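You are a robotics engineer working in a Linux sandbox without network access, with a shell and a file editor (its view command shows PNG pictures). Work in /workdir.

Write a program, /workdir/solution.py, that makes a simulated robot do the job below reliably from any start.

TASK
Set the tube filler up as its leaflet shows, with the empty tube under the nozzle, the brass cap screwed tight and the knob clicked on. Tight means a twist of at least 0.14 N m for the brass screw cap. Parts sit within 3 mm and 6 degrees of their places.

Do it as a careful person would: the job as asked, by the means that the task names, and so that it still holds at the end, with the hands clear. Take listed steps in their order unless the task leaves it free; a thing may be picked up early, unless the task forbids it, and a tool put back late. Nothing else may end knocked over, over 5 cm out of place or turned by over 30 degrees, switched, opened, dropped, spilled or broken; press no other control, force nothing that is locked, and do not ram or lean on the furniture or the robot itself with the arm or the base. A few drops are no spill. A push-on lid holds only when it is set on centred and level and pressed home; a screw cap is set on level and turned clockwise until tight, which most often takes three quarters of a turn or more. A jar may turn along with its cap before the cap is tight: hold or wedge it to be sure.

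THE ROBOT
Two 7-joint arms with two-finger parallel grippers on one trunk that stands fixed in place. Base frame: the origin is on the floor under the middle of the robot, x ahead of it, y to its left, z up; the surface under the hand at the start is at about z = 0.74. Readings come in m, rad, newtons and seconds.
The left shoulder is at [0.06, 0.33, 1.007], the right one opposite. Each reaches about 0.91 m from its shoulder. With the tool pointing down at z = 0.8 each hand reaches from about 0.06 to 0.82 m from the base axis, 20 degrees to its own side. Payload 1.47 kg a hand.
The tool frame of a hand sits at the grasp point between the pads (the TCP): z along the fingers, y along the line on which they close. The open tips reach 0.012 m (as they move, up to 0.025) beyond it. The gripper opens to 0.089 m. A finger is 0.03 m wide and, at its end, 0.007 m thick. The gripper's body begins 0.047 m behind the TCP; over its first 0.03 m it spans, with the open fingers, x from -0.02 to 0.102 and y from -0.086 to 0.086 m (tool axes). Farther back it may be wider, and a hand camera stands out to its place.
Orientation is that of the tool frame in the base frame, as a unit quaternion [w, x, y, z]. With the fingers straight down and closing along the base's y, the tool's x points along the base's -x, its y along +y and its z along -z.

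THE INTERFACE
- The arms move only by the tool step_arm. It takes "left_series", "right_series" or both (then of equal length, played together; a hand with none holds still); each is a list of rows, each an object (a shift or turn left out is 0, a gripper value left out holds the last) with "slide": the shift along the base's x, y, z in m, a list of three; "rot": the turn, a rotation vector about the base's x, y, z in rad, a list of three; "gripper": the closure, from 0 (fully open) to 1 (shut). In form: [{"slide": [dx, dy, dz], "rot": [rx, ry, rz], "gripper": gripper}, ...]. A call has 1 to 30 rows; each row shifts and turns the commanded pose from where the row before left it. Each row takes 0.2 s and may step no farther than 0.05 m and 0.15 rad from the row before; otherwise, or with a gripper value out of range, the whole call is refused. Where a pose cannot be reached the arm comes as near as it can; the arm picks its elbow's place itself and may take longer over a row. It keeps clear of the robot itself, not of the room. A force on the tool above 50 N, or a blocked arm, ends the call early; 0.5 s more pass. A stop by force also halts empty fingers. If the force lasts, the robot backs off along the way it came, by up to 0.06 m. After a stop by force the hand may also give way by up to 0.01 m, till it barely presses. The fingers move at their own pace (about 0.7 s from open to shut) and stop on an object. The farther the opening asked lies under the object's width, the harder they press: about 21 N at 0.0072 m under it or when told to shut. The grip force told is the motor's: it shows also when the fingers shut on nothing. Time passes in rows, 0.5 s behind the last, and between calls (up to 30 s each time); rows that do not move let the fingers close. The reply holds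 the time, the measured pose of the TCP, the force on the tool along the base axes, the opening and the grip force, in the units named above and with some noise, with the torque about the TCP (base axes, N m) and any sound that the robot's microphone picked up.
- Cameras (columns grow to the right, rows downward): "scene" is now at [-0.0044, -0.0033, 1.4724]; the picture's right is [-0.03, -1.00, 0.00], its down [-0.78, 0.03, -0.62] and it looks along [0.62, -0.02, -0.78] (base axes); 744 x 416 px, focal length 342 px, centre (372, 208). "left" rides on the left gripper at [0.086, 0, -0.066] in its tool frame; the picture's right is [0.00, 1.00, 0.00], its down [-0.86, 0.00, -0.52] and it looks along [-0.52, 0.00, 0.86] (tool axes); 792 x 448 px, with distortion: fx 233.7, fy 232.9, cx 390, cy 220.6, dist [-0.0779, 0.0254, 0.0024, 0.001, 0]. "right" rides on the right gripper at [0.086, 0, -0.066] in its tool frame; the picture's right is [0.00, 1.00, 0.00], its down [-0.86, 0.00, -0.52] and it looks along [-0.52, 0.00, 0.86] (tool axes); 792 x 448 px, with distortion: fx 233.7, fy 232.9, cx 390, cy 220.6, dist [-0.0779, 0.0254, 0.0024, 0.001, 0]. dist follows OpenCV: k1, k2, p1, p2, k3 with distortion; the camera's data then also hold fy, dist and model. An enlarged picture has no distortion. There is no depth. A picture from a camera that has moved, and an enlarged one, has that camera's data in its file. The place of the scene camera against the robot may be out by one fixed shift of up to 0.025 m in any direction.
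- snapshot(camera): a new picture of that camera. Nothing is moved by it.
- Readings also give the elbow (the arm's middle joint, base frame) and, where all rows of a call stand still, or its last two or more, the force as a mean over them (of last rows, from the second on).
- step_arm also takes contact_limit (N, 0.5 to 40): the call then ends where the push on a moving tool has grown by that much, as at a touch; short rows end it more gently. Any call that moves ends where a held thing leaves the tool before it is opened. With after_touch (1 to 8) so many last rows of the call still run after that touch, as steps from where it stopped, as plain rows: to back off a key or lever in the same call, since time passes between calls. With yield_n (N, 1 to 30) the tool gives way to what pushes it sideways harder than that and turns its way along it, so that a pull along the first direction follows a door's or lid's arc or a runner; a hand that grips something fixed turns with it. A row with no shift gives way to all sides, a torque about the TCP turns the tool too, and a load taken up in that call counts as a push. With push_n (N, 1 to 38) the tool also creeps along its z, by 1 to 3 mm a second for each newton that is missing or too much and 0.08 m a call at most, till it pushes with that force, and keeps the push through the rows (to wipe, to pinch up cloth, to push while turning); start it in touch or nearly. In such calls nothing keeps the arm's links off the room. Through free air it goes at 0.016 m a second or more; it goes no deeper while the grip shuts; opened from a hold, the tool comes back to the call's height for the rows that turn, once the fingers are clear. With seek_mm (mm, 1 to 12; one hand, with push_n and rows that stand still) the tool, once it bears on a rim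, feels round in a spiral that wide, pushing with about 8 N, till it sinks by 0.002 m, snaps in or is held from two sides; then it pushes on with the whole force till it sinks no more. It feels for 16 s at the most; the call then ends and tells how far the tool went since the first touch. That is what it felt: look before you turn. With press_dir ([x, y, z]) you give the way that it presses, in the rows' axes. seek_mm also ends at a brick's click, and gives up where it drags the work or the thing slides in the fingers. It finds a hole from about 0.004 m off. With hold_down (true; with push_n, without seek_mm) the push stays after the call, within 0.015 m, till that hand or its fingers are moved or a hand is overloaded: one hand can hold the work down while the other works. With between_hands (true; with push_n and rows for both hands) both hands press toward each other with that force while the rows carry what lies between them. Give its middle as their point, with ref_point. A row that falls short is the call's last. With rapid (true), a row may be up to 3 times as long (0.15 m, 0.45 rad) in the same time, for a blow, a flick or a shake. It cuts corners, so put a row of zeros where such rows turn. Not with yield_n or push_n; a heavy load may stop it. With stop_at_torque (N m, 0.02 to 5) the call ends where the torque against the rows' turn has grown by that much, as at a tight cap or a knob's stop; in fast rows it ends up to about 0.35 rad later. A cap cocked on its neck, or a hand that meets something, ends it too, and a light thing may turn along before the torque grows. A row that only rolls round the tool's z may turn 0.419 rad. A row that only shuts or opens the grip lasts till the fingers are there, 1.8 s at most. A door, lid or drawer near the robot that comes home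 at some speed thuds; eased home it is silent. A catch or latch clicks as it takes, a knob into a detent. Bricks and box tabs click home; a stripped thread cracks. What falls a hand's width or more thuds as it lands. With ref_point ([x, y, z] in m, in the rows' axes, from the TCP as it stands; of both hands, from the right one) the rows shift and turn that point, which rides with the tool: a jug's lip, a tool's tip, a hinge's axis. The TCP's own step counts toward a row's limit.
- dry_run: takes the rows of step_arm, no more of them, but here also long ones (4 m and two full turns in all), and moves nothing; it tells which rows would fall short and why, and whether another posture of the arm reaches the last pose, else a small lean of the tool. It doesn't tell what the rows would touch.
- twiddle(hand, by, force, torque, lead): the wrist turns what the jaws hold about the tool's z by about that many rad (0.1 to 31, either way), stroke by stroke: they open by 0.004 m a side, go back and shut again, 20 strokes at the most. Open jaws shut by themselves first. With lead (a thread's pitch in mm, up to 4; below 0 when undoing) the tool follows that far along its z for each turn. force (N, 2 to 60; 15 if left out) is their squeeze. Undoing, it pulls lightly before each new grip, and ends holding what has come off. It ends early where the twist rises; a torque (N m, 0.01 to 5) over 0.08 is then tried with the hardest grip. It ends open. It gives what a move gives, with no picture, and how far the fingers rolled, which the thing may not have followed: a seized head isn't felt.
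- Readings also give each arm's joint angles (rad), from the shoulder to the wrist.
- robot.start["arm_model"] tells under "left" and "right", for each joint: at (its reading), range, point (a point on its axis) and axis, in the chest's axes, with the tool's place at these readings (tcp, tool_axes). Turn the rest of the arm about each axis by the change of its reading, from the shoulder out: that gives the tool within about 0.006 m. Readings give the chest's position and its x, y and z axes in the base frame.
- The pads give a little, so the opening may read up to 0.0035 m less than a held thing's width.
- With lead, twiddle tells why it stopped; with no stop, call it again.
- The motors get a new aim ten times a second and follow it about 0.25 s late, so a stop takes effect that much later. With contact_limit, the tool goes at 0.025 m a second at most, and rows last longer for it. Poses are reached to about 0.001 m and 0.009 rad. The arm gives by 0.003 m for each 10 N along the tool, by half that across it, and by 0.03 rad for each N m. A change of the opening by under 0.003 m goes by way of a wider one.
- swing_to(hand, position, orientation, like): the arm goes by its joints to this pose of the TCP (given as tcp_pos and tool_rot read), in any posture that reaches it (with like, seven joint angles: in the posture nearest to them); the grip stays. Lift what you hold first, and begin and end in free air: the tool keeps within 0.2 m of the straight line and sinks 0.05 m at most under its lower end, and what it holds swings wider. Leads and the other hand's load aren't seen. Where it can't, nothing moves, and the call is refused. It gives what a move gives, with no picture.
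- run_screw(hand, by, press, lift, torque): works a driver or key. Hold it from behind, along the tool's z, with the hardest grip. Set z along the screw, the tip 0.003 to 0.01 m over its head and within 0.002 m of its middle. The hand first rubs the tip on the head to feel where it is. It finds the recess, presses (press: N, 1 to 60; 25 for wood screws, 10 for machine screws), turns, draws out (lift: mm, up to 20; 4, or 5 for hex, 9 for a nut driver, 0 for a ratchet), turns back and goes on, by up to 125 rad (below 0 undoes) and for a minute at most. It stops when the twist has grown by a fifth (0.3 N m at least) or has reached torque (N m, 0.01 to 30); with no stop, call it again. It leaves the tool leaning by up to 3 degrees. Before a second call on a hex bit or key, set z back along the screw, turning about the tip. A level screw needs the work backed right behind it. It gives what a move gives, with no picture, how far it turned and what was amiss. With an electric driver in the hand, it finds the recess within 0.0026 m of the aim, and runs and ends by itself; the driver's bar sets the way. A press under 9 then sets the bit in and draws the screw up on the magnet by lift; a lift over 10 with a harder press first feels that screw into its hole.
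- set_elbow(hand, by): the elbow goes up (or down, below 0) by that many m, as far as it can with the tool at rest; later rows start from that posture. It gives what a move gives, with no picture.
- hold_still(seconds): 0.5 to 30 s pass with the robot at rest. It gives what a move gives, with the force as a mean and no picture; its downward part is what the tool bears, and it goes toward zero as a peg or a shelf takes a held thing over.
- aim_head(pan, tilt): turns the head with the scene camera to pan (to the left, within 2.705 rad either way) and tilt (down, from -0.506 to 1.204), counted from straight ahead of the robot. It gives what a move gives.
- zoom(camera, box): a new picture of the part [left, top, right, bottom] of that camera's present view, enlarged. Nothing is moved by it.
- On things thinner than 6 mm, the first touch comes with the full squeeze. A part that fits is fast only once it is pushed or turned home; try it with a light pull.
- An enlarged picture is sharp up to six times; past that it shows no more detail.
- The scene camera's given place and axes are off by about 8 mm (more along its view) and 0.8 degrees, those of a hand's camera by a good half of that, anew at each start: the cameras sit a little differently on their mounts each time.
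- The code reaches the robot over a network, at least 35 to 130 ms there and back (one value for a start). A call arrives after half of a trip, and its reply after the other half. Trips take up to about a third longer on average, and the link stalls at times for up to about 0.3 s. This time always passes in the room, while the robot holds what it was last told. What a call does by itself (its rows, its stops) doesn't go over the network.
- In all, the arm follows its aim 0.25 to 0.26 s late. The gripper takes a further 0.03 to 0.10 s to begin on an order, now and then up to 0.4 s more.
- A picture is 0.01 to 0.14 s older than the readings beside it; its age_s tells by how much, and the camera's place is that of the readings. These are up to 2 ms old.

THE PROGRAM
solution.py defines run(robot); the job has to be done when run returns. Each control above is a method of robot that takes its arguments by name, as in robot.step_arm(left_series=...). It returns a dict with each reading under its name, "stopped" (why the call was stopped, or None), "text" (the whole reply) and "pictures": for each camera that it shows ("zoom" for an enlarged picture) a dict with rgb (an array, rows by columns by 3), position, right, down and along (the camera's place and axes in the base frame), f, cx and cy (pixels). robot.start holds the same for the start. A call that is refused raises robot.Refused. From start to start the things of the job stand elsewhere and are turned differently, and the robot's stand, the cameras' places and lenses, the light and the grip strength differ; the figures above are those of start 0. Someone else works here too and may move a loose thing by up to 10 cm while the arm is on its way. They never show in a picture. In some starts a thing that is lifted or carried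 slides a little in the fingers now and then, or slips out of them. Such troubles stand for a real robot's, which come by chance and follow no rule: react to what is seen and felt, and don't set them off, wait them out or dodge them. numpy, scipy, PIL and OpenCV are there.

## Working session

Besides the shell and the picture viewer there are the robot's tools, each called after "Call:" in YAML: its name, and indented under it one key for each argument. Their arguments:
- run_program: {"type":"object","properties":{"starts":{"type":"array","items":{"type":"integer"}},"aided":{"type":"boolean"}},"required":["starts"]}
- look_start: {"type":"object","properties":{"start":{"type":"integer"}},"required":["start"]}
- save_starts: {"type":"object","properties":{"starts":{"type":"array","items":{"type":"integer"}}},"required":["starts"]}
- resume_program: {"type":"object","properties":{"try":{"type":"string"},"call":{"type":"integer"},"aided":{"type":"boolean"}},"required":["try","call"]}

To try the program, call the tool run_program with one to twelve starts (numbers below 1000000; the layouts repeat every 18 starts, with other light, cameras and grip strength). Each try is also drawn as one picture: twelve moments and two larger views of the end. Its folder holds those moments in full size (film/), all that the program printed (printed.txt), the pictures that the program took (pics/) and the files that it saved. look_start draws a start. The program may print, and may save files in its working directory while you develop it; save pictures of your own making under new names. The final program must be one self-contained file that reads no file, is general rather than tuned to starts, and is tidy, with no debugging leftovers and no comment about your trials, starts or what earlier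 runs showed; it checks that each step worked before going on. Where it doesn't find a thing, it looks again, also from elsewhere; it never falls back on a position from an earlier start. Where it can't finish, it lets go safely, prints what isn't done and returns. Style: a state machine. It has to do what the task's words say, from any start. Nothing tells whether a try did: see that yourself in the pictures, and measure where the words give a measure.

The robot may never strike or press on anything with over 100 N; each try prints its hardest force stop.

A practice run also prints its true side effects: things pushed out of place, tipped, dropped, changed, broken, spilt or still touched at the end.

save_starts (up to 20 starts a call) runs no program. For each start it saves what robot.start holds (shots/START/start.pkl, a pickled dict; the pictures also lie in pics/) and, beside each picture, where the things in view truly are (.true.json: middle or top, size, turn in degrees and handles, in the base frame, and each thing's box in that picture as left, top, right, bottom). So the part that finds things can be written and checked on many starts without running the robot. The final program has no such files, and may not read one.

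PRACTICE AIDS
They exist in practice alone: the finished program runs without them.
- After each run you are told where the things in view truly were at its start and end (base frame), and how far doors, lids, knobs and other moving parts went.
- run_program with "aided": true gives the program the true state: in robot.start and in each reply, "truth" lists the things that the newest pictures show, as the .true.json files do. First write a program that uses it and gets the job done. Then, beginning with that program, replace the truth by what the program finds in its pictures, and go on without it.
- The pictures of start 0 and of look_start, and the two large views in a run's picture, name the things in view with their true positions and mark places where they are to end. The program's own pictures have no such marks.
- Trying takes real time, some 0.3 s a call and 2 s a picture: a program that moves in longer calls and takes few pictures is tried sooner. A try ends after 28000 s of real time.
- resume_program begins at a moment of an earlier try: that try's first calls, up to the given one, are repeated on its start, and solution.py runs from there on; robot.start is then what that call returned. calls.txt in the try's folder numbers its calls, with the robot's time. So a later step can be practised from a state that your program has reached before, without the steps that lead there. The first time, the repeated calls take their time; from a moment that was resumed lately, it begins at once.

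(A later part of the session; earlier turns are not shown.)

```bash
cd /workdir; sed -n 520,830p src/e_job.py
```

```text
    def hints(self):
        """Poses where the part may lie: first by the head camera, then from close by all over the bench."""
        body, room, part = self.body, self.room, self.part
        view = self.overview()
        spots = self.changes(view)[:3]
        earlier = self.earlier_places.get(part)
        areas = [around(spot, 0.05) for spot in spots] + [around(earlier[0], 0.06) if earlier else WORK_AREA]
        poses = self.matches(view, areas, 0.25)
        yield from poses[:2] + [shifted(part.resting(np.eye(3), TABLE_Z), spot) for spot in spots] + poses[2:4]
        behind = room.where[BASE][0] * (1, 1, 0) + (0.1, 0, 0)
        for spot in [behind, *sorted(lattice((0.32, 0.72), (-0.5, 0.5), 0.2), key=lambda s: length(s - behind))]:
            points = lattice(*around(spot, 0.1), 0.05) + UP * TABLE_Z
            for hand, tool in room.outlooks(points, 0.26)[:1]:
                self.go(hand, tool)
                yield from self.matches(body.look(hand, points, 0.05), [around(spot, 0.14)], SEEN)[:1]

    def likely_places(self):
        """The hints, without those at a spot that has been tried."""
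        tried = []
        for pose in self.hints():
            middle = self.part.middle(pose)
            if all(length(middle - earlier) > 0.02 for earlier in tried):
                tried.append(middle)
                yield pose

    def confirm(self, view, believed):
        """The part's pose from a close view if it stands upright about where it is believed; else None."""
        part, others = self.part, self.room.blockers(self.part)
        stance = shifted(believed, believed[0] * (-1, -1, 0))
        for fit_score, pose in search(view, part, [stance], around(believed[0], 0.02), 1, 2 * MM, others):
            free = settle([view], part, pose, [3 * MM] * 3 + [0.1, 0.1, 0], 3 * MM, others)
            free_score = score(view, part, free, others)
            if tilt_of(free) > 0.08 or abs(free[0][2] - pose[0][2]) > 5 * MM:
                return pose if fit_score > max(CLEARLY_SEEN, free_score - 0.05) else None
            if max(fit_score, free_score) > 0.45:
                return pose
        return None

    def recognise(self, views, believed):
        """The part's pose, however it lies, from close views of the place where it is believed; or None."""
        room, part = self.room, self.part
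        others, middle, level = room.blockers(part), part.middle(believed), part.lowest(believed)

        def rated(pose):
            each = [score(view, part, pose, others) for view in views]
            possible = self.in_opening(pose) or part.lowest(pose) > TABLE_Z - 3 * MM and not clashes(
                part, pose, [other for other in room.where.items() if other[0] is not RACK or tilt_of(pose) > 0.25])
            unsteady = min(abs(tilt - tilt_of(pose)) for tilt in (0, *part.rests)) > 0.1
            return possible * (np.mean(each) + min(each)) / 2 - 0.08 * unsteady, pose

        def refined(pose):
            return self.squared(views, settle(views, part, pose, [3 * MM] * 3 + [0.15] * 3, 3 * MM, others), others)

        found = [rated(refined(pose)) for pose in (believed, *self.perches())
                 if length(part.middle(pose) - middle) < 0.07]
        if length((middle - room.where[BASE][0])[:2]) < 0.05 and max(f[0] for f in found) < 0.65:
            found += [rated(refined(pose)) for pose in self.cocked(views, others)]
        levels = [level] + [z for z in (TABLE_Z, TABLE_Z + YOKE_STAND) if abs(z - level) > 4 * MM]
        slants = np.radians((12, 28, 50, 70, 110, 130, 155) if part.round else (20, 45, 90))
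        steady = {0, *part.rests}
        for tilts, reach, enough in ((steady, 0.04, 0.65), (steady, 0.09, 0.57), (slants, 0.04, 0.55)):
            for (i, view), z in product(enumerate(views), levels):
                if max(f[0] for f in found) > enough:
                    break
                for _, pose in search(view, part, part.stances(z, tilts), around(middle, reach), 3, 2 * MM, others):
                    depths = unit(part.middle(pose) - view.eye) * np.arange(-0.03, 0.031, 0.002)[:, None]
                    deeper = depths[scores(views[i - 1], part, pose, depths, 3 * MM, others).argmax()]
                    found.append(rated(refined(shifted(pose, deeper * (len(views) > 1)))))
        for _ in range(3):
            top, pose = max(found, key=lambda f: f[0])
            if 0.2 < top < 0.55:
                found += [rated(refined(turned(pose, spin(k * np.pi / 3)[:, 0] * 0.15, part.middle(pose))))
                          for k in range(6)]
            if max(f[0] for f in found) < top + 0.03:
                break
        top, pose = max(found, key=lambda f: f[0])
        as_left = self.in_place(believed) and self.in_place(pose)
        if top < (0.27 if as_left else 0.35 if len(views) > 1 else CLEARLY_SEEN):
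            return None
        poses = [pose for rating, pose in found if rating > 0.85 * top]
        pose = max(poses, key=lambda p: sum(evidence(view, part, p, others) for view in views))
        if part in (SOCKET, BARREL, CAP):
            as_believed = 0.25 * pose[1][:, 2] @ believed[1][:, 2]
            upended = sum(right_way_round(view, part, pose, others) for view in views) + as_believed < 0
        else:
            upended = part is YOKE and tilt_of(pose) > np.pi / 2
        return part.upended(pose) if upended else pose

    def cocked(self, views, others):
        """The poses that fit the views best, of those in which the part hangs askew in its opening."""
        part, found = self.part, []
        play = np.vstack([lattice(*around((0, 0), 6 * MM), 2 * MM) + UP * z
                          for z in np.arange(0, part.entry - part.seat + 6 * MM, 2 * MM)])
        for tilt in (0.1, 0.2, 0.3, 0.4):
            for heading in np.arange(0, 2 * np.pi, 0.1 / tilt):
                seat = self.room.seat(part)
                pose = turned(seat, spin(heading)[:, 0] * tilt, seat[0])
                both = sum(scores(view, part, pose, play, 3 * MM, others) for view in views)
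                found.append((both.max(), shifted(pose, play[both.argmax()])))
        return [pose for _, pose in sorted(found, key=lambda f: -f[0])[:3]]

    def squared(self, views, pose, others):
        """The pose set exactly on the resting tilt and the level that it is close to, if there are such."""
        part, axis = self.part, pose[1][:, 2]
        tilt = min((0, *part.rests), key=lambda t: abs(t - tilt_of(pose)))
        if abs(tilt - tilt_of(pose)) > 0.045:
            return pose
        if part.round:
            yaw = np.arctan2(axis[1], axis[0]) if np.sin(tilt) > 0.1 else 0
        else:
            yaw = yaw_of(pose[1])
        R = spin(yaw) @ turn([0, tilt, 0])
        pose = part.middle(pose) - R[:, 2] * part.height / 2, R
        levels = TABLE_Z + np.array([0, YOKE_STAND, RACK_HOLES[0][0][2] * (part is TUBE)])
        drop = min(levels - part.lowest(pose), key=abs)
        level = abs(drop) < 1.5 * MM
        turns = not part.round or np.sin(tilt) > 0.1
        return settle(views, part, shifted(pose, UP * drop * level),
                      [2 * MM, 2 * MM, 2 * MM * (not level), 0, 0, 0.05 * turns], 1.5 * MM, others)

    def in_opening(self, pose):
        """Whether the part is about in its place or cocked above it."""
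        off = pose[0] - self.room.seat(self.part)[0]
        return length(off[:2]) < 0.012 and off[2] > -6 * MM and tilt_of(pose) < 0.5

    def in_place(self, pose):
        seat = self.room.seat(self.part)
        off = pose[0] - seat[0]
        askew = 0 if self.part.round else abs(np.sin(yaw_of(pose[1]) - yaw_of(seat[1])))
        return length(off[:2]) < 2.6 * MM and -6 * MM < off[2] < 2.6 * MM and max(tilt_of(pose), askew) < 0.07

    def held_pose(self, view, tool, may_turn):
        """The held part's pose in this view; it counts as having slid or turned only if that fits clearly better."""
        part, grasp, others = self.part, self.grasp, self.room.blockers()

        def rated(pose, depth, turning, handicap):
            spread = [2 * MM, 0.7 * MM, depth, 0.005, turning, 0.005]
            pose = settle([view], part, pose, spread, 1.5 * MM, others, tool[1])
            return score(view, part, pose, others) - handicap, pose

        known = compose(tool, grasp.held)
        found = [rated(known, 0, 0.02 * may_turn, 0)]
        drops = -UP * np.arange(-6, 20)[:, None] * MM
        for pose in (known, compose(tool, grasp.taken)):
            slid = shifted(pose, drops[scores(view, part, pose, drops, 1.5 * MM, others).argmax()])
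            found.append(rated(slid, 2 * MM, 0.02 * may_turn, 0.04))
        if max(f[0] for f in found) < (CLEARLY_SEEN if may_turn else 0.3):
            slides = lattice(*around((0, 0), 0.015), 1.5 * MM)[:, [0, 2, 1]] @ tool[1].T
            pinch = placed(pinched(part, grasp.held), tool)
            for angle in np.arange(-1.2, 1.21, 0.12):
                pose = turned(known, tool[1][:, 1] * angle, pinch)
                slid = shifted(pose, slides[scores(view, part, pose, slides, 1.5 * MM, others).argmax()])
                found.append(rated(slid, 3 * MM, 0.04, 0.1 + 0.1 * abs(angle)))
        rating, pose = max(found, key=lambda f: f[0])
        return pose if rating > 0.3 else known

    def sight(self, may_turn=True):
        """Measures how the part sits in the fingers; returns where the filler shows, off its known place."""
        body, room, part, grasp = self.body, self.room, self.part, self.grasp
        body.rest()
        tool = body.pose(grasp.hand)
        pose, seat = compose(tool, grasp.held), room.seat(part)
        at_filler = length((pose[0] - seat[0])[:2]) < 0.02
        points = [placed(part.skin[::7], pose)] + [seat[0] + lattice(*around((0, 0), 0.025), 0.05)] * at_filler
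        view = body.look(grasp.hand, np.vstack(points), 0.012)
        pose = self.held_pose(view, tool, may_turn)
        grasp.held = compose(invert(tool), pose)
        if not at_filler:
            return np.zeros(3)

        def scene(shift):
            return [(view, thing, shifted(room.where[thing], shift), [(part.solids, pose)] + room.blockers(thing))
                    for thing in (BASE, *self.fitted)]

        return fit(scene, np.zeros(3), [0.7 * MM] * 3, [6, 4, 3, 2, 1.5]) * (1, 1, 0)

    # ---- moving things

    def best_grasp(self):
        return self.room.plan(self.part, self.failed_grasps, to_fit=self.part is not self.in_the_way)

    def go(self, hand, tool):
        """Takes the hand to a pose, with the other one out of the way unless it holds the barrel."""
        body = self.body
        for other in SIDE:
            if other != hand and not body.squeezes(other):
                self.park(other)
        load = (body.carried[hand], self.grasp.held) if hand in body.carried else None
        if body.miss(hand, tool) < 0.015:
            body.move(hand, tool)
        else:
            body.travel(hand, *self.room.way(hand, tool, load))

    def park(self, hand):
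        body = self.body
        if body.miss(hand, parked(hand)) > 0.02:
            body.travel(hand, *self.room.way(hand, parked(hand)))
            if np.abs(body.joints(hand) - body.arms[hand].solve(parked(hand))).max() > 0.25:
                body.swing(hand, parked(hand))

    def park_both(self):
        for hand in SIDE:
            self.park(hand)

    def reach_round(self, part, grasp, look=True):
        """Brings the open fingers round the part, and centres them on it as seen from there."""
        body, room, hand = self.body, self.room, grasp.hand
        if abs(body.gap(hand) - grasp.opening) > 2 * MM:
            body.grip(hand, grasp.opening)
        self.go(hand, backed_off(grasp.tool))
        if body.feel(hand, between(grasp.tool, backed_off(grasp.tool), 0.4), 4) or body.feel(hand, grasp.tool, 4):
            raise Trouble(f"something is in the way at the {part.name}")
        if look:
            before, others = room.where[part], room.blockers(part)
            view = body.look(hand, placed(part.skin[::7], before), 0.01)
            turns = not part.round or np.sin(tilt_of(before)) > 0.1
            pose = settle([view], part, before, [2 * MM, 2 * MM, MM, 0, 0, 0.03 * turns], 2 * MM, others)
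            if score(view, part, pose, others) < 0.25:
                if view.blocked(placed(part.skin[::15], before), others).mean() < 0.5:
                    raise Trouble(f"the {part.name} is not between the fingers")
                pose = before
            elif right_way_round(view, part, pose, others) < -0.7:
                room.where[part] = part.upended(pose)
                self.upset.add(part)
                raise Trouble(f"the {part.name} is the other way round")
            room.where[part] = pose
            grasp.tool = compose(pose, invert(grasp.held))
        if body.miss(hand, grasp.tool) > 0.6 * MM:
            body.feel(hand, grasp.tool, 4)

    def tool_at(self, height):
        """The tool's pose that holds the part so high above its place."""
        return compose(shifted(self.goal, UP * height), invert(self.grasp.held))

    def height(self):
        """How high the held part is above its place."""
        return compose(self.body.pose(self.grasp.hand), self.grasp.held)[0][2] - self.goal[0][2]

    def expect_level(self):
        if tilt_of(compose(self.body.pose(self.grasp.hand), self.grasp.held)) > 0.15:
            raise Trouble(f"the {self.part.name} has turned in the fingers")

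    def probe(self, goal):
        """Tries the part at this goal, from just above the opening."""
        self.goal = goal
        self.body.feel(self.grasp.hand, self.tool_at(self.part.entry - self.part.seat + 0.004), 8)
        return self.lower()

    def seek(self, radius):
        """Lets the part slide round on what it rests on, and lowers it again."""
        self.body.rows(self.grasp.hand, [{}] * 10, push_n=8, seek_mm=radius / MM, press_dir=[0, 0, -1])
        return self.lower()

    def lower(self):
        """Lowers the part for as long as it goes on sinking; tells whether it then rests in its place."""
        limit, touched = 5, False
        for _ in range(10):
            before = self.height()
            aim = before - 0.025 if before > 0.03 else -0.008
            touched = self.body.feel(self.grasp.hand, self.tool_at(aim), limit)
            if self.height() < (1.5 * MM if touched else -6 * MM) or touched and self.height() > before - 0.7 * MM:
                break
            limit = 7 if touched else limit
        if not -5 * MM < self.height() < self.part.ledge / 2:
            self.sight(may_turn=False)
            self.expect_level()
        return touched and -5 * MM < self.height() < self.part.ledge / 2

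    def let_go(self, hand):
        """Opens the fingers and draws them back."""
        body = self.body
        if body.squeezes(hand) or hand in body.carried:
            body.grip(hand, min(body.gap(hand) + 0.012, FULL_GAP))
        body.expect_free(hand, body.glide(hand, backed_off(body.pose(hand)), 0.01))

    def steepest_first(self):
        return sorted(SIDE, key=lambda hand: self.body.pose(hand)[1][2, 2])

    def clear(self, hand):
        """Lowers what the hand holds straight down till it touches, lets go and parks the hand."""
        body = self.body
        if hand in body.carried:
            tool = body.pose(hand)
            body.feel(hand, shifted(tool, UP * (TABLE_Z - tool[0][2])), 4)
            self.room.where[self.part] = compose(body.pose(hand), self.grasp.held)
        if body.miss(hand, parked(hand)) > 0.02:
            self.let_go(hand)
            self.unwind(hand)
            self.park(hand)

    def unwind(self, hand):
        """Turns joints that are at the ends of their ranges back, as far as there is room."""
        body, arm = self.body, self.body.arms[hand]
        q = body.joints(hand)
        back = (q < arm.range[:, 0] + 0.25).astype(float) - (q > arm.range[:, 1] - 0.25)
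        for angle in (1.2, 0.6, 0.3) if back.any() else ():
            path = through([arm.chain(q + back * by)[0] for by in np.linspace(0, angle, 7)])
            if self.room.passage(hand, path, self.room.cloud(), None) > 0.012:
                body.follow(hand, path, contact_limit=4)
                return


def run(robot):
    Job(robot).run()
```

```bash
cd /workdir; cat src/d_plan.py
```

```text
# ---------------------------------------------------------------- planning

@dataclass
class Grasp:
    """held is the part's pose in the tool frame, and taken what that was when the fingers closed;
    opening is the gap between the fingers beforehand, and lifted the tool's pose once the part is clear."""
    hand: str
    tool: tuple
    held: tuple
    opening: float
    merit: float
    kind: tuple = ()
    taken: tuple = ()
    lifted: tuple = ()


@dataclass
class Push:
    """The shut fingers go from the tool pose first to last, which moves the part at spot by shift."""
    hand: str
    first: tuple
    last: tuple
    spot: np.ndarray
    shift: np.ndarray
    merit: float


def holding(part, yaw, pitch, grip, bite, aside=0.0):
    """The tool's pose in the part's frame; yaw and pitch count from a grip straight from above."""
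    R = spin(yaw) @ turn([0, pitch, 0]) @ DOWN
    return UP * grip - R @ [aside, 0, finger_reach(part.width) - bite], R


def pinched(part, held):
    """The point of a held part that lies between the finger tips, in the tool frame."""
    points = placed(part.grips[:, None] * UP, held)
    return min(points, key=lambda point: length(point - UP * (finger_reach(part.width) - 6 * MM)))


def bearings(part, pose, lean):
    """The (yaw, pitch) of the grips that lean by so much (above 0: the camera is on the high side)."""
    up, tilt = pose[1][2], tilt_of(pose)
    first = np.arctan2(up[1], up[0]) if np.sin(tilt) > 0.02 else -yaw_of(pose[1])
    for yaw in first + np.arange(0, 2 * np.pi, np.pi / 12) if part.round else (np.pi / 2, -np.pi / 2):
        if not part.round or abs(np.sin(yaw - first) * np.sin(tilt)) < 0.55:
            yield yaw, wrap(np.arctan2(np.sin(tilt) * np.cos(yaw - first), np.cos(tilt)) + lean)


def backed_off(tool):
    return shifted(tool, -tool[1][:, 2] * 0.05 + UP * 0.02)


def lean_cost(lean):
    return 14 * abs(lean) + 8 * lean ** 2


def posture_cost(q):
    return 4 * max(abs(q[6]) - 2.2, 0) + 4 * max(abs(q[4]) - 2.2, 0) + 5 * max(1.0 - q[3], 0) + 8 * max(0.6 - q[5], 0)


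UNMAPPED = np.vstack([lattice((0.3, 1.0), (MAPPED_WIDTH, 1.0), 0.025) * (1, side, 0) + UP * (TABLE_Z + 0.16)
                      for side in SIDE.values()])


class Room:
    """Where the things stand, and how much room that leaves for a hand."""

    def __init__(self, body):
        self.body = body
        self.where = {}
        self.clutter = np.zeros((0, 3))
        self.used_spots = []

    def seat(self, part):
        return shifted(self.where[BASE], UP * part.seat)

    def blockers(self, without=None):
        return [(thing.solids, pose) for thing, pose in self.where.items() if thing is not without]

    def cloud(self, without=None):
        """Points on all that a hand has to keep clear of; the bench beyond the map counts as filled."""
        things = [placed(thing.skin, pose) for thing, pose in self.where.items() if thing is not without]
        return np.vstack([UNMAPPED, self.clutter, placed(BOLT_HEADS, self.where[BASE]), *things])

    def above_table(self, tool, gap):
        """How far the finger tips, and the rest of the hand, are from the table."""
        return [(np.vstack([b.corners for b in blocks]) @ tool[1][2]).min() + tool[0][2] - TABLE_Z
                for blocks in (fingers(gap), HAND_BODY + CAMERA_BODY)]

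    def clearance(self, cloud, tool, gap, forearm=()):
        """The least distance of the hand from the cloud, up to 3 cm; -1 where it would meet the table."""
        tips, rest = self.above_table(tool, gap)
        if tips < 1.2 * MM or rest < 8 * MM:
            return -1
        x, y, z = tool[1].T @ (cloud - tool[0]).T
        near = (x > -0.09) & (x < 0.15) & (abs(y) < 0.12) & (z < 0.06)
        x, y, z, least = x[near], abs(y[near]), z[near], 0.03
        for block in fingers(gap)[:4] + HAND_BODY + CAMERA_BODY:
            low, high = block.low - least, block.high + least
            near = (z > low[2]) & (z < high[2]) & (x > low[0]) & (x < high[0]) & (y > low[1]) & (y < high[1])
            if near.any():
                least = min(least, block.distance(np.stack([x[near], y[near], z[near]], 1)).min())
        for centre in forearm:
            high = cloud[cloud[:, 2] > centre[2] - FOREARM_RADIUS - least]
            nearest = np.linalg.norm(high - centre, axis=1).min(initial=centre[2] - TABLE_Z)
            least = min(least, nearest - FOREARM_RADIUS)
        return least

    def leeway(self, hand, tool, cloud, load):
        """The clearance of the arm and its load (part, held) at a tool pose."""
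        arm = self.body.arms[hand]
        wrist_low = tool[0][2] - WRIST * tool[1][2, 2] < TABLE_Z + 0.3
        least = self.clearance(cloud, tool, self.body.gap(hand), arm.forearm(arm.solve(tool)) if wrist_low else ())
        if load:
            part, pose = load[0], compose(tool, load[1])
            least = min(least, part.lowest(pose) - TABLE_Z, part.distance(cloud, pose))
        return least

    def passage(self, hand, path, cloud, load):
        return min(self.leeway(hand, tool, cloud, load) for tool in stations(path))

    def lowered(self, hand, path, floor, cloud, load):
        """The path let down toward a floor as far as the things below allow, with one hump at the most."""
        poses, levels = stations(path), []
        for pose in poses:
            while pose[0][2] > floor + 0.01 and self.leeway(hand, shifted(pose, -UP * 0.015), cloud, load) > 0.025:
                pose = shifted(pose, -UP * 0.015)
            levels.append(pose[0][2])
        levels = ndimage.grey_dilation(levels, structure=-0.04 * np.maximum(abs(np.arange(-8, 9)) - 1, 0))
        levels = np.minimum(np.maximum.accumulate(levels), np.maximum.accumulate(levels[::-1])[::-1])
        return through([shifted(pose, UP * min(z - pose[0][2], 0)) for pose, z in zip(poses, levels)])

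    def raised(self, hand, pose, q, level):
        """The pose lifted to a level and drawn back as far as the reach asks, with its joint angles."""
        arm = self.body.arms[hand]
        back = unit((arm.shoulder - pose[0]) * (1, 1, 0))
        for by in np.arange(0, 0.2, 0.015):
            high = shifted(pose, UP * max(level - pose[0][2], 0) + back * by)
            joints = arm.solve_near(high, q)
            if joints is not None:
                return high, joints
        return pose, q

    def porch(self, hand, end, q, cloud, load):
        """The end of a way if the way up from it is free; else the nearest pose beside it where it is."""
        least = min(self.leeway(hand, end, cloud, load), 0.008) - 1.5 * MM
        level = max(placed(thing.skin, pose)[:, 2].max() for thing, pose in self.where.items()) + 0.06
        for far, angle in [(0, 0), *product((0.015, 0.03, 0.05, 0.08), np.arange(0, 2 * np.pi, np.pi / 4))]:
            pose = shifted(end, spin(angle)[:, 0] * far)
            if self.body.arms[hand].solve_near(pose, q) is not None:
                rise = line(pose, self.raised(hand, pose, q, level)[0])
                if (self.passage(hand, rise, cloud, load) > (0.008 if far else least)
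                        and self.passage(hand, line(end, pose), cloud, load) > least):
                    return pose
        return end

    def way(self, hand, goal, load=None):
        """Paths that lead up, across and down to the goal; and the room on them.

        A load is carried as low as the things on the bench allow."""
        arm, start, cloud = self.body.arms[hand], self.body.pose(hand), self.cloud()
        q_start, q_goal = self.body.joints(hand), arm.solve(goal)
        at_start, at_goal = (self.leeway(hand, end, cloud, load) for end in (start, goal))
        if q_goal is None or at_goal < -2 * MM:
            raise Trouble(f"the aim is out of the {hand} hand's reach")
        first, last = self.porch(hand, start, q_start, cloud, load), self.porch(hand, goal, q_goal, cloud, load)

        def room_on(path, at_end):
            least = self.passage(hand, path, cloud, load)
            return least if least < min(at_end, 0.003) - 2 * MM else least + max(0.015, 0.025 - at_end)

        def by_way_of(across):
            rise, sink = line(first, across(0)), line(across(1), last)
            least = min(room_on(rise, at_start), self.passage(hand, across, cloud, load), room_on(sink, at_goal))
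            return [line(start, first), rise, across, sink, line(last, goal)], least

        paths, room = None, 0
        for level in np.arange(max(start[0][2], goal[0][2]), 1.22, 0.03):
            q_up, q_down = self.raised(hand, first, q_start, level)[1], self.raised(hand, last, q_goal, level)[1]
            higher = by_way_of(lambda t, a=q_up, b=q_down: arm.chain(a + (b - a) * t)[0])
            if higher[1] > room + 2 * MM:
                paths, room = higher
            if room > 0.022:
                break
        if not paths:
            raise Trouble(f"there is no clear way for the {hand} hand")
        if load:
            low = by_way_of(self.lowered(hand, paths[2], min(start[0][2], goal[0][2]), cloud, load))
            if low[1] > min(room - MM, 0.02):
                paths, room = low
        return paths, room if min(at_start, at_goal) > 2 * MM else 0

    def vantage(self, hand, target, distance, yaw, lean=0.0):
        """A tool pose whose camera faces the target, leaning outward as far as the reach asks; or None.

        The hand stays higher than any part that may stand there unknown."""
        arm, cloud = self.body.arms[hand], self.cloud()
        outward = np.cross(unit((target - arm.shoulder) * (1, 1, 0)), UP)
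        for farther, more in product((0, 0.015, 0.03, 0.045, 0.07, 0.1, 0.15), (0, 0.15, 0.3, 0.45, 0.6)):
            R = turn(outward * (lean + more)) @ spin(yaw) @ DOWN
            tool = target - R @ (HAND_CAMERA[1][:, 2] * (distance + farther) + HAND_CAMERA[0]), R
            q = arm.solve(tool) if min(self.above_table(tool, 0)) > TUBE.height + 0.016 else None
            if q is not None and all(self.clearance(cloud, tool, gap, arm.forearm(q)) > 0.02
                                     for gap in (FULL_GAP, FULL_GAP / 2, 0)):
                return tool
        return None

    def outlooks(self, points, distance, without=None):
        """Up to two (hand, tool pose) for near and unhidden views of these points from different sides."""
        target, found = points.mean(0), []
        for hand, yaw in product(SIDE, np.arange(0, 2 * np.pi, np.pi / 4)):
            tool = self.vantage(hand, target, distance, yaw)
            if tool is not None:
                eye = compose(tool, HAND_CAMERA)[0]
                behind = np.any([hidden(points, eye, *blocker, 0) for blocker in self.blockers(without)], axis=0)
                cost = behind.mean() + 3 * length(eye - target) + 0.2 * length(tool[0] - self.body.arms[hand].shoulder)
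                found.append((cost, hand, tool, unit(eye - target)))
        if not found:
            return []
        first = min(found, key=lambda f: f[0])
        second = min(found, key=lambda f: f[0] - min(angle_between(f[3], first[3]), 0.95) + 0.1 * (f[1] != first[1]))
        return [first[1:3], second[1:3]][:1 + (second is not first)]

    def approach(self, hand, part, relative, cloud):
        """The grasp at this tool pose in the part's frame, if the hand gets there."""
        arm, tool = self.body.arms[hand], compose(self.where[part], relative)
        over = backed_off(tool)
        if self.above_table(tool, part.width)[0] < 1.2 * MM:
            return None
        options = []
        for spare in (0.018, 0.009, 0.005):
            room = min(self.clearance(cloud, between(tool, over, t), part.width + spare) for t in (0, 0.3, 0.6, 1))
            options += [(room, spare)] * bool(room > 1.2 * MM)
            if room > 0.012 or spare < 0.01 and not -MM < room <= 1.2 * MM:
                break
        if not options:
            return None
        room, spare = max(options, key=lambda o: min(o[0], 0.012) + 0.25 * o[1])
        q = arm.solve(tool)
        high = None if q is None else arm.solve(over)
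        if high is None or np.abs(high - q).max() > 0.9:
            return None
        if self.clearance(cloud, tool, part.width, [*arm.forearm(q), *arm.forearm(high)]) < MM:
            return None
        merit = ((min(room, 0.012) + 0.25 * spare) / MM - lean_cost(angle_between(tool[1][:, 2], -UP))
                 - posture_cost(q) - posture_cost(high) - 0.5 * abs(abs(q[6]) - 1.4)
                 - 3 * length(tool[0] - arm.shoulder))
        return Grasp(hand, tool, invert(relative), part.width + spare, merit)

    def grasps(self, part, lean, grips):
        """The grasps of the part where it is that lean by so much, at these heights on it."""
        pose = self.where[part]
        cloud = self.cloud(part)
        for (yaw, pitch), hand, grip in product(bearings(part, pose, lean), SIDE, grips):
            if self.body.arms[hand].solve(compose(pose, holding(part, yaw, pitch, grip, 0))) is None:
                continue
            asides = (0, 8 * MM, -8 * MM) if abs(np.sin(pitch)) + abs(lean) > 0.1 else (0,)
            for bite, aside in product(part.bites, asides):
                relative = holding(part, yaw, pitch, grip, bite, aside)
                palm = HAND_BODY[0].distance(placed(part.skin, invert(relative))).min()
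                grasp = self.approach(hand, part, relative, cloud) if palm > 4 * MM else None
                if grasp:
                    grasp.merit += 0.9 * bite / MM - 0.15 * abs(aside) / MM
                    grasp.kind = hand, round(pitch, 2), grip, bite, aside, 0 if part.round else yaw
                    yield grasp

    def prospect(self, part, pose, cloud):
        """For a lying part: how well a hand could come in low from beyond its top end, to turn it upright."""
        up, merits = pose[1][2], [0]
        tool = compose(pose, holding(part, np.arctan2(-up[1], -up[0]), 0.8 - tilt_of(pose), part.grips[0], -0.01))
        for arm in self.body.arms.values():
            q = arm.solve(tool)
            if q is not None:
                room = self.clearance(cloud, tool, part.width + 0.018, arm.forearm(q))
                merits.append(min(room, 0.025) / MM - posture_cost(q))
        return max(merits)

    def placing(self, hand, part, held, goal, drop, any_turn):
        """The best (merit, pose of the part) for lowering it by drop onto the goal; or None."""
        arm, cloud = self.body.arms[hand], self.cloud(part)
        across = compose(goal, invert(held))[1][:, 1]
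        square = yaw_of(self.where[BASE][1]) - np.arctan2(across[1], across[0]) if any_turn else 0
        middle, best = part.middle(goal), None
        for angle in square + np.arange(0, 2 * np.pi, np.pi / 12 if any_turn else np.pi):
            pose = turned(goal, UP * angle, middle)
            tool = compose(pose, invert(held))
            room = min(self.clearance(cloud, tool, part.width) + 0.5 * MM,
                       self.clearance(cloud, tool, part.width + 0.012))
            q = arm.solve(tool) if room > 1.2 * MM else None
            high = None if q is None else arm.solve(shifted(tool, UP * drop))
            if high is None or np.abs(high - q).max() > 0.9:
                continue
            room = min(room, self.clearance(cloud, shifted(tool, UP * drop / 2), part.width + 0.012),
                       self.clearance(cloud, backed_off(tool), part.width + 0.012, arm.forearm(q)))
            eye = compose(tool, HAND_CAMERA)[0] + UP * drop
            unseen = hidden(placed(part.core, pose) + UP * drop, eye, POSTS, self.where[BASE], 3 * MM).mean()
            merit = (min(room, 0.008) / MM - lean_cost(angle_between(tool[1][:, 2], -UP)) - posture_cost(q)
                     - posture_cost(high) - 0.4 * abs(q[6] - self.body.joints(hand)[6]) - 12 * unseen)
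            if tilt_of(goal) > 1.2:
                merit += self.prospect(part, pose, cloud)
            if room > 1.2 * MM and (best is None or merit > best[0]):
                best = merit, pose
        return best

    def fitting(self, hand, part, held):
        """The best (merit, pose of the part) for fitting it as it is held; or None."""
        if angle_between(held[1][:, 2], -UP) > 1.3:
            return None
        return self.placing(hand, part, held, self.seat(part), part.entry - part.seat + HOVER, part.round)

    def free_spots(self, hand, part):
        """A few spots apart from each other where the part has room on the bench; new ones go before used ones."""
        spots, chosen = lattice((0.32, 0.62), (-0.36, 0.5), 0.03), []
        free = cKDTree(self.cloud(part)[::3, :2]).query(spots[:, :2])[0]
        appeal = np.minimum(free, 0.13) - 0.2 * np.linalg.norm(spots - (0.46, 0.15 * SIDE[hand], 0), axis=1)
        for used in self.used_spots:
            appeal -= 0.04 * (np.linalg.norm(spots - used, axis=1) < 0.06)
        for i in np.argsort(-appeal):
            if free[i] > part.radius + 0.04 and all(length(spots[i] - spot) > 0.1 for spot in chosen):
                chosen.append(spots[i])
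        return chosen[:4]

    def staging(self, hand, part, held, tilts):
        """The best (merit, pose of the part) for resting it on a free spot, at the least of these tilts; or None."""
        spots, hinge = self.free_spots(hand, part), unit(held[1][1] * (1, 1, 0))
        for tilt in tilts:
            found = []
            for spot, sign in product(spots, (1, -1) if np.sin(tilt) > 0.1 else (1,)):
                goal = shifted(part.resting(turn(hinge * sign * tilt), TABLE_Z), spot)
                if compose(goal, invert(held))[1][2, 2] < -0.15:
                    found.append(self.placing(hand, part, held, goal, 0.03, True))
            if any(found):
                merit, pose = max(filter(None, found), key=lambda f: f[0])
                return merit - 40 * tilt, pose
        return None

    def plan(self, part, failed, to_fit=True):
        """The best grasp for fitting the part, else for resting it more upright or more in the open; or None.

        failed lists the tool's rotations in grasps that did not work."""
        tilt = tilt_of(self.where[part])
        tilts = part.rests[part.rests < tilt + 0.9]
        leans = sorted(np.r_[-0.55, np.arange(-0.45, 1.4, 0.15)].round(2), key=abs)
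        grasps = lru_cache(lambda lean, grips: sorted(self.grasps(part, lean, grips), key=lambda g: -g.merit))
        usual, others = tuple(part.grips[:1]), tuple(part.grips[1:])
        aims = [(lambda g: self.fitting(g.hand, part, g.held), usual, 0.16 + tilt / 2)] * to_fit + [
            (lambda g: self.staging(g.hand, part, g.held, tilts), grips, 0.16 + tilt) for grips in (usual, others)]
        for onward, grips, slack in aims:
            best, outcomes, limit = (-np.inf, None), {}, np.inf
            for lean in leans:
                if abs(lean) > limit or best[0] > 17 + 0.9 * part.bites[0] / MM:
                    break
                for grasp in grasps(lean, grips):
                    failures = sum(max(1 - length(rotvec(grasp.tool[1].T @ R)), 0) for R in failed)
                    merit = grasp.merit - 6 * failures if failures < 1.8 else -np.inf
                    if merit + 8 > best[0] and grasp.kind not in outcomes:
                        outcomes[grasp.kind] = onward(grasp)
                    if outcomes.get(grasp.kind) and merit + outcomes[grasp.kind][0] > best[0]:
                        best, limit = (merit + outcomes[grasp.kind][0], grasp), min(limit, abs(lean) + slack)
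            if best[1]:
                return best[1]
        return None

    def finger_room(self, part, pose, cloud):
        """The most room that the hand has round the part at this pose, coming from about straight above."""
        return max(self.clearance(cloud, compose(pose, holding(part, yaw, pitch, grip, part.bites[-1])),
                                  part.width + 0.009)
                   for lean in (0, 0.6) for yaw, pitch in list(bearings(part, pose, lean))[::2]
                   for grip in part.grips[::2])

    def slides(self, part):
        """For each way in which the part can slide more into the open: (merit, shift), the best first."""
        pose = self.where[part]
        cloud, skin, axis = self.cloud(part), placed(part.skin, pose), pose[1][:, 2]
        tree, rolls = cKDTree(cloud), length(axis[:2]) > 0.5
        heading = np.arctan2(axis[1], axis[0]) if rolls else yaw_of(pose[1])
        along_walls = yaw_of(self.where[BASE][1]) - heading + np.arange(4) * np.pi / 2

        def jam(shift):
            return np.array([part.holds(self.clutter - shift, pose, 0).sum()] + [
                thing.holds(skin + shift, at, -2 * MM).sum() for thing, at in self.where.items() if thing is not part])

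        def openness(shift):
            near = cloud[np.linalg.norm(cloud - pose[0] - shift, axis=1) < 0.25]
            return (1.5 * np.clip(self.finger_room(part, shifted(pose, shift), near), -0.004, 0.012)
                    + 0.3 * min(tree.query(skin + shift)[0].min(), 0.025)) / MM

        found, jammed, open_now = [], jam(0), openness(0)
        for angle in np.r_[np.arange(0, 2 * np.pi, np.pi / 12), along_walls]:
            options = []
            for far in (0.005, 0.01, 0.015, *np.arange(0.02, 0.16, 0.01)):
                shift = spin(heading + angle)[:, 0] * far
                if np.any(jam(shift) > jammed + 3) or skin[:, 0].min() + shift[0] < WORK_AREA[0][0] + 0.08:
                    break
                gain = openness(shift) - max(open_now, 0)
                options.append((gain - 40 * abs(far - 0.03) - 14 * rolls * abs(np.sin(angle)), shift))
                if gain > 25:
                    break
            found += sorted(options, key=lambda o: -o[0])[:1]
        return sorted(found, key=lambda f: -f[0])

    def pushes(self, part, shift):
        """(merit, hand, first and last tool pose) for each way to push the part by this shift with shut fingers."""
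        pose, ahead = self.where[part], unit(shift)
        cloud, skin, across = self.cloud(part), placed(part.skin, pose), np.cross(UP, ahead)
        middle = part.middle(pose) * (1, 1, 0) + UP * part.lowest(pose)
        back = ((middle - skin) @ ahead).max()
        leans = [0 * UP] + [by * axis for axis in (ahead, across) for by in (0.15, -0.15, 0.35, -0.35, 0.55, -0.55)]
        for quarter, lean, height, aside in product(range(4), leans, (5, 10, 15), range(-20, 21, 4)):
            R = turn(lean) @ spin(np.arctan2(ahead[1], ahead[0]) + quarter * np.pi / 2) @ DOWN
            behind = back + (0.016 if quarter % 2 else 0.019)
            first = middle - ahead * behind + (UP * height + across * aside) * MM - R[:, 2] * finger_reach(0), R
            if min(self.clearance(points, first, 0) for points in (cloud, skin)) < 1.5 * MM:
                continue
            touch = next((by for by in np.arange(0, behind, 3 * MM)
                          if self.clearance(skin, shifted(first, ahead * by), 0) < -MM), None)
            if touch is None:
                continue
            last = shifted(first, ahead * touch + shift)
            way = stations(through([backed_off(first), first, last, backed_off(last)])) + [first, last]
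            room = min(self.clearance(cloud, tool, 0) for tool in way)
            for hand in SIDE if room > MM else ():
                joints = [self.body.arms[hand].solve(tool) for tool in (backed_off(first), first, last)]
                if all(q is not None for q in joints) and np.ptp(joints, axis=0).max() < 0.9:
                    cost = lean_cost(length(lean)) + max(map(posture_cost, joints)) + 0.3 * (height + abs(aside))
                    yield min(room, 0.006) / MM - cost, hand, first, last

    def plan_push(self, part, tried):
        """The best push that brings the part into the open, unlike those tried from the same spot; or None."""
        best = None
        for gain, shift in self.slides(part):
            gain -= 12 * sum(length(push.spot - self.where[part][0]) < 0.02 and unit(push.shift) @ unit(shift) > 0.85
                             for push in tried)
            if not best or gain + 5 > best.merit:
                for merit, hand, first, last in self.pushes(part, shift):
                    if not best or gain + merit > best.merit:
                        best = Push(hand, first, last, self.where[part][0], shift, gain + merit)
        return best

    def neighbours(self, part, among):
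        """Those of these things that stand within a finger's room of the part, the nearest first."""
        tree = cKDTree(placed(part.skin, self.where[part]))
        gaps = {thing: tree.query(placed(thing.skin, self.where[thing]))[0].min()
                for thing in among if thing in self.where and thing is not part}
        return sorted((thing for thing in gaps if gaps[thing] < 0.04), key=gaps.get)

    def cap_grasps(self):
        """The best pair of grasps: a nearly level one to hold the barrel, and one from above to turn the cap."""
        yaws, pairs = np.arange(0, 2 * np.pi, np.pi / 12), []
        for holder, turner in (("left", "right"), ("right", "left")):
            cloud = self.cloud(BARREL)
            holds = [self.approach(holder, BARREL, holding(BARREL, yaw, 0.1 - np.pi / 2, 30 * MM, 11 * MM), cloud)
                     for yaw in yaws]
            holds = [g for g in holds if g and g.tool[1][0, 2] > -0.1 and g.tool[1][1, 2] * SIDE[holder] < -0.3]
            cloud = self.cloud(CAP)
            turns = [self.approach(turner, CAP, holding(CAP, yaw, 0, CAP.grips[0], CAP.bites[0]), cloud)
                     for yaw in yaws]
            if holds and any(turns):
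                pairs.append([max(filter(None, grasps), key=lambda g: g.merit) for grasps in (holds, turns)])
        return max(pairs, key=lambda pair: pair[0].merit + pair[1].merit, default=None)
```

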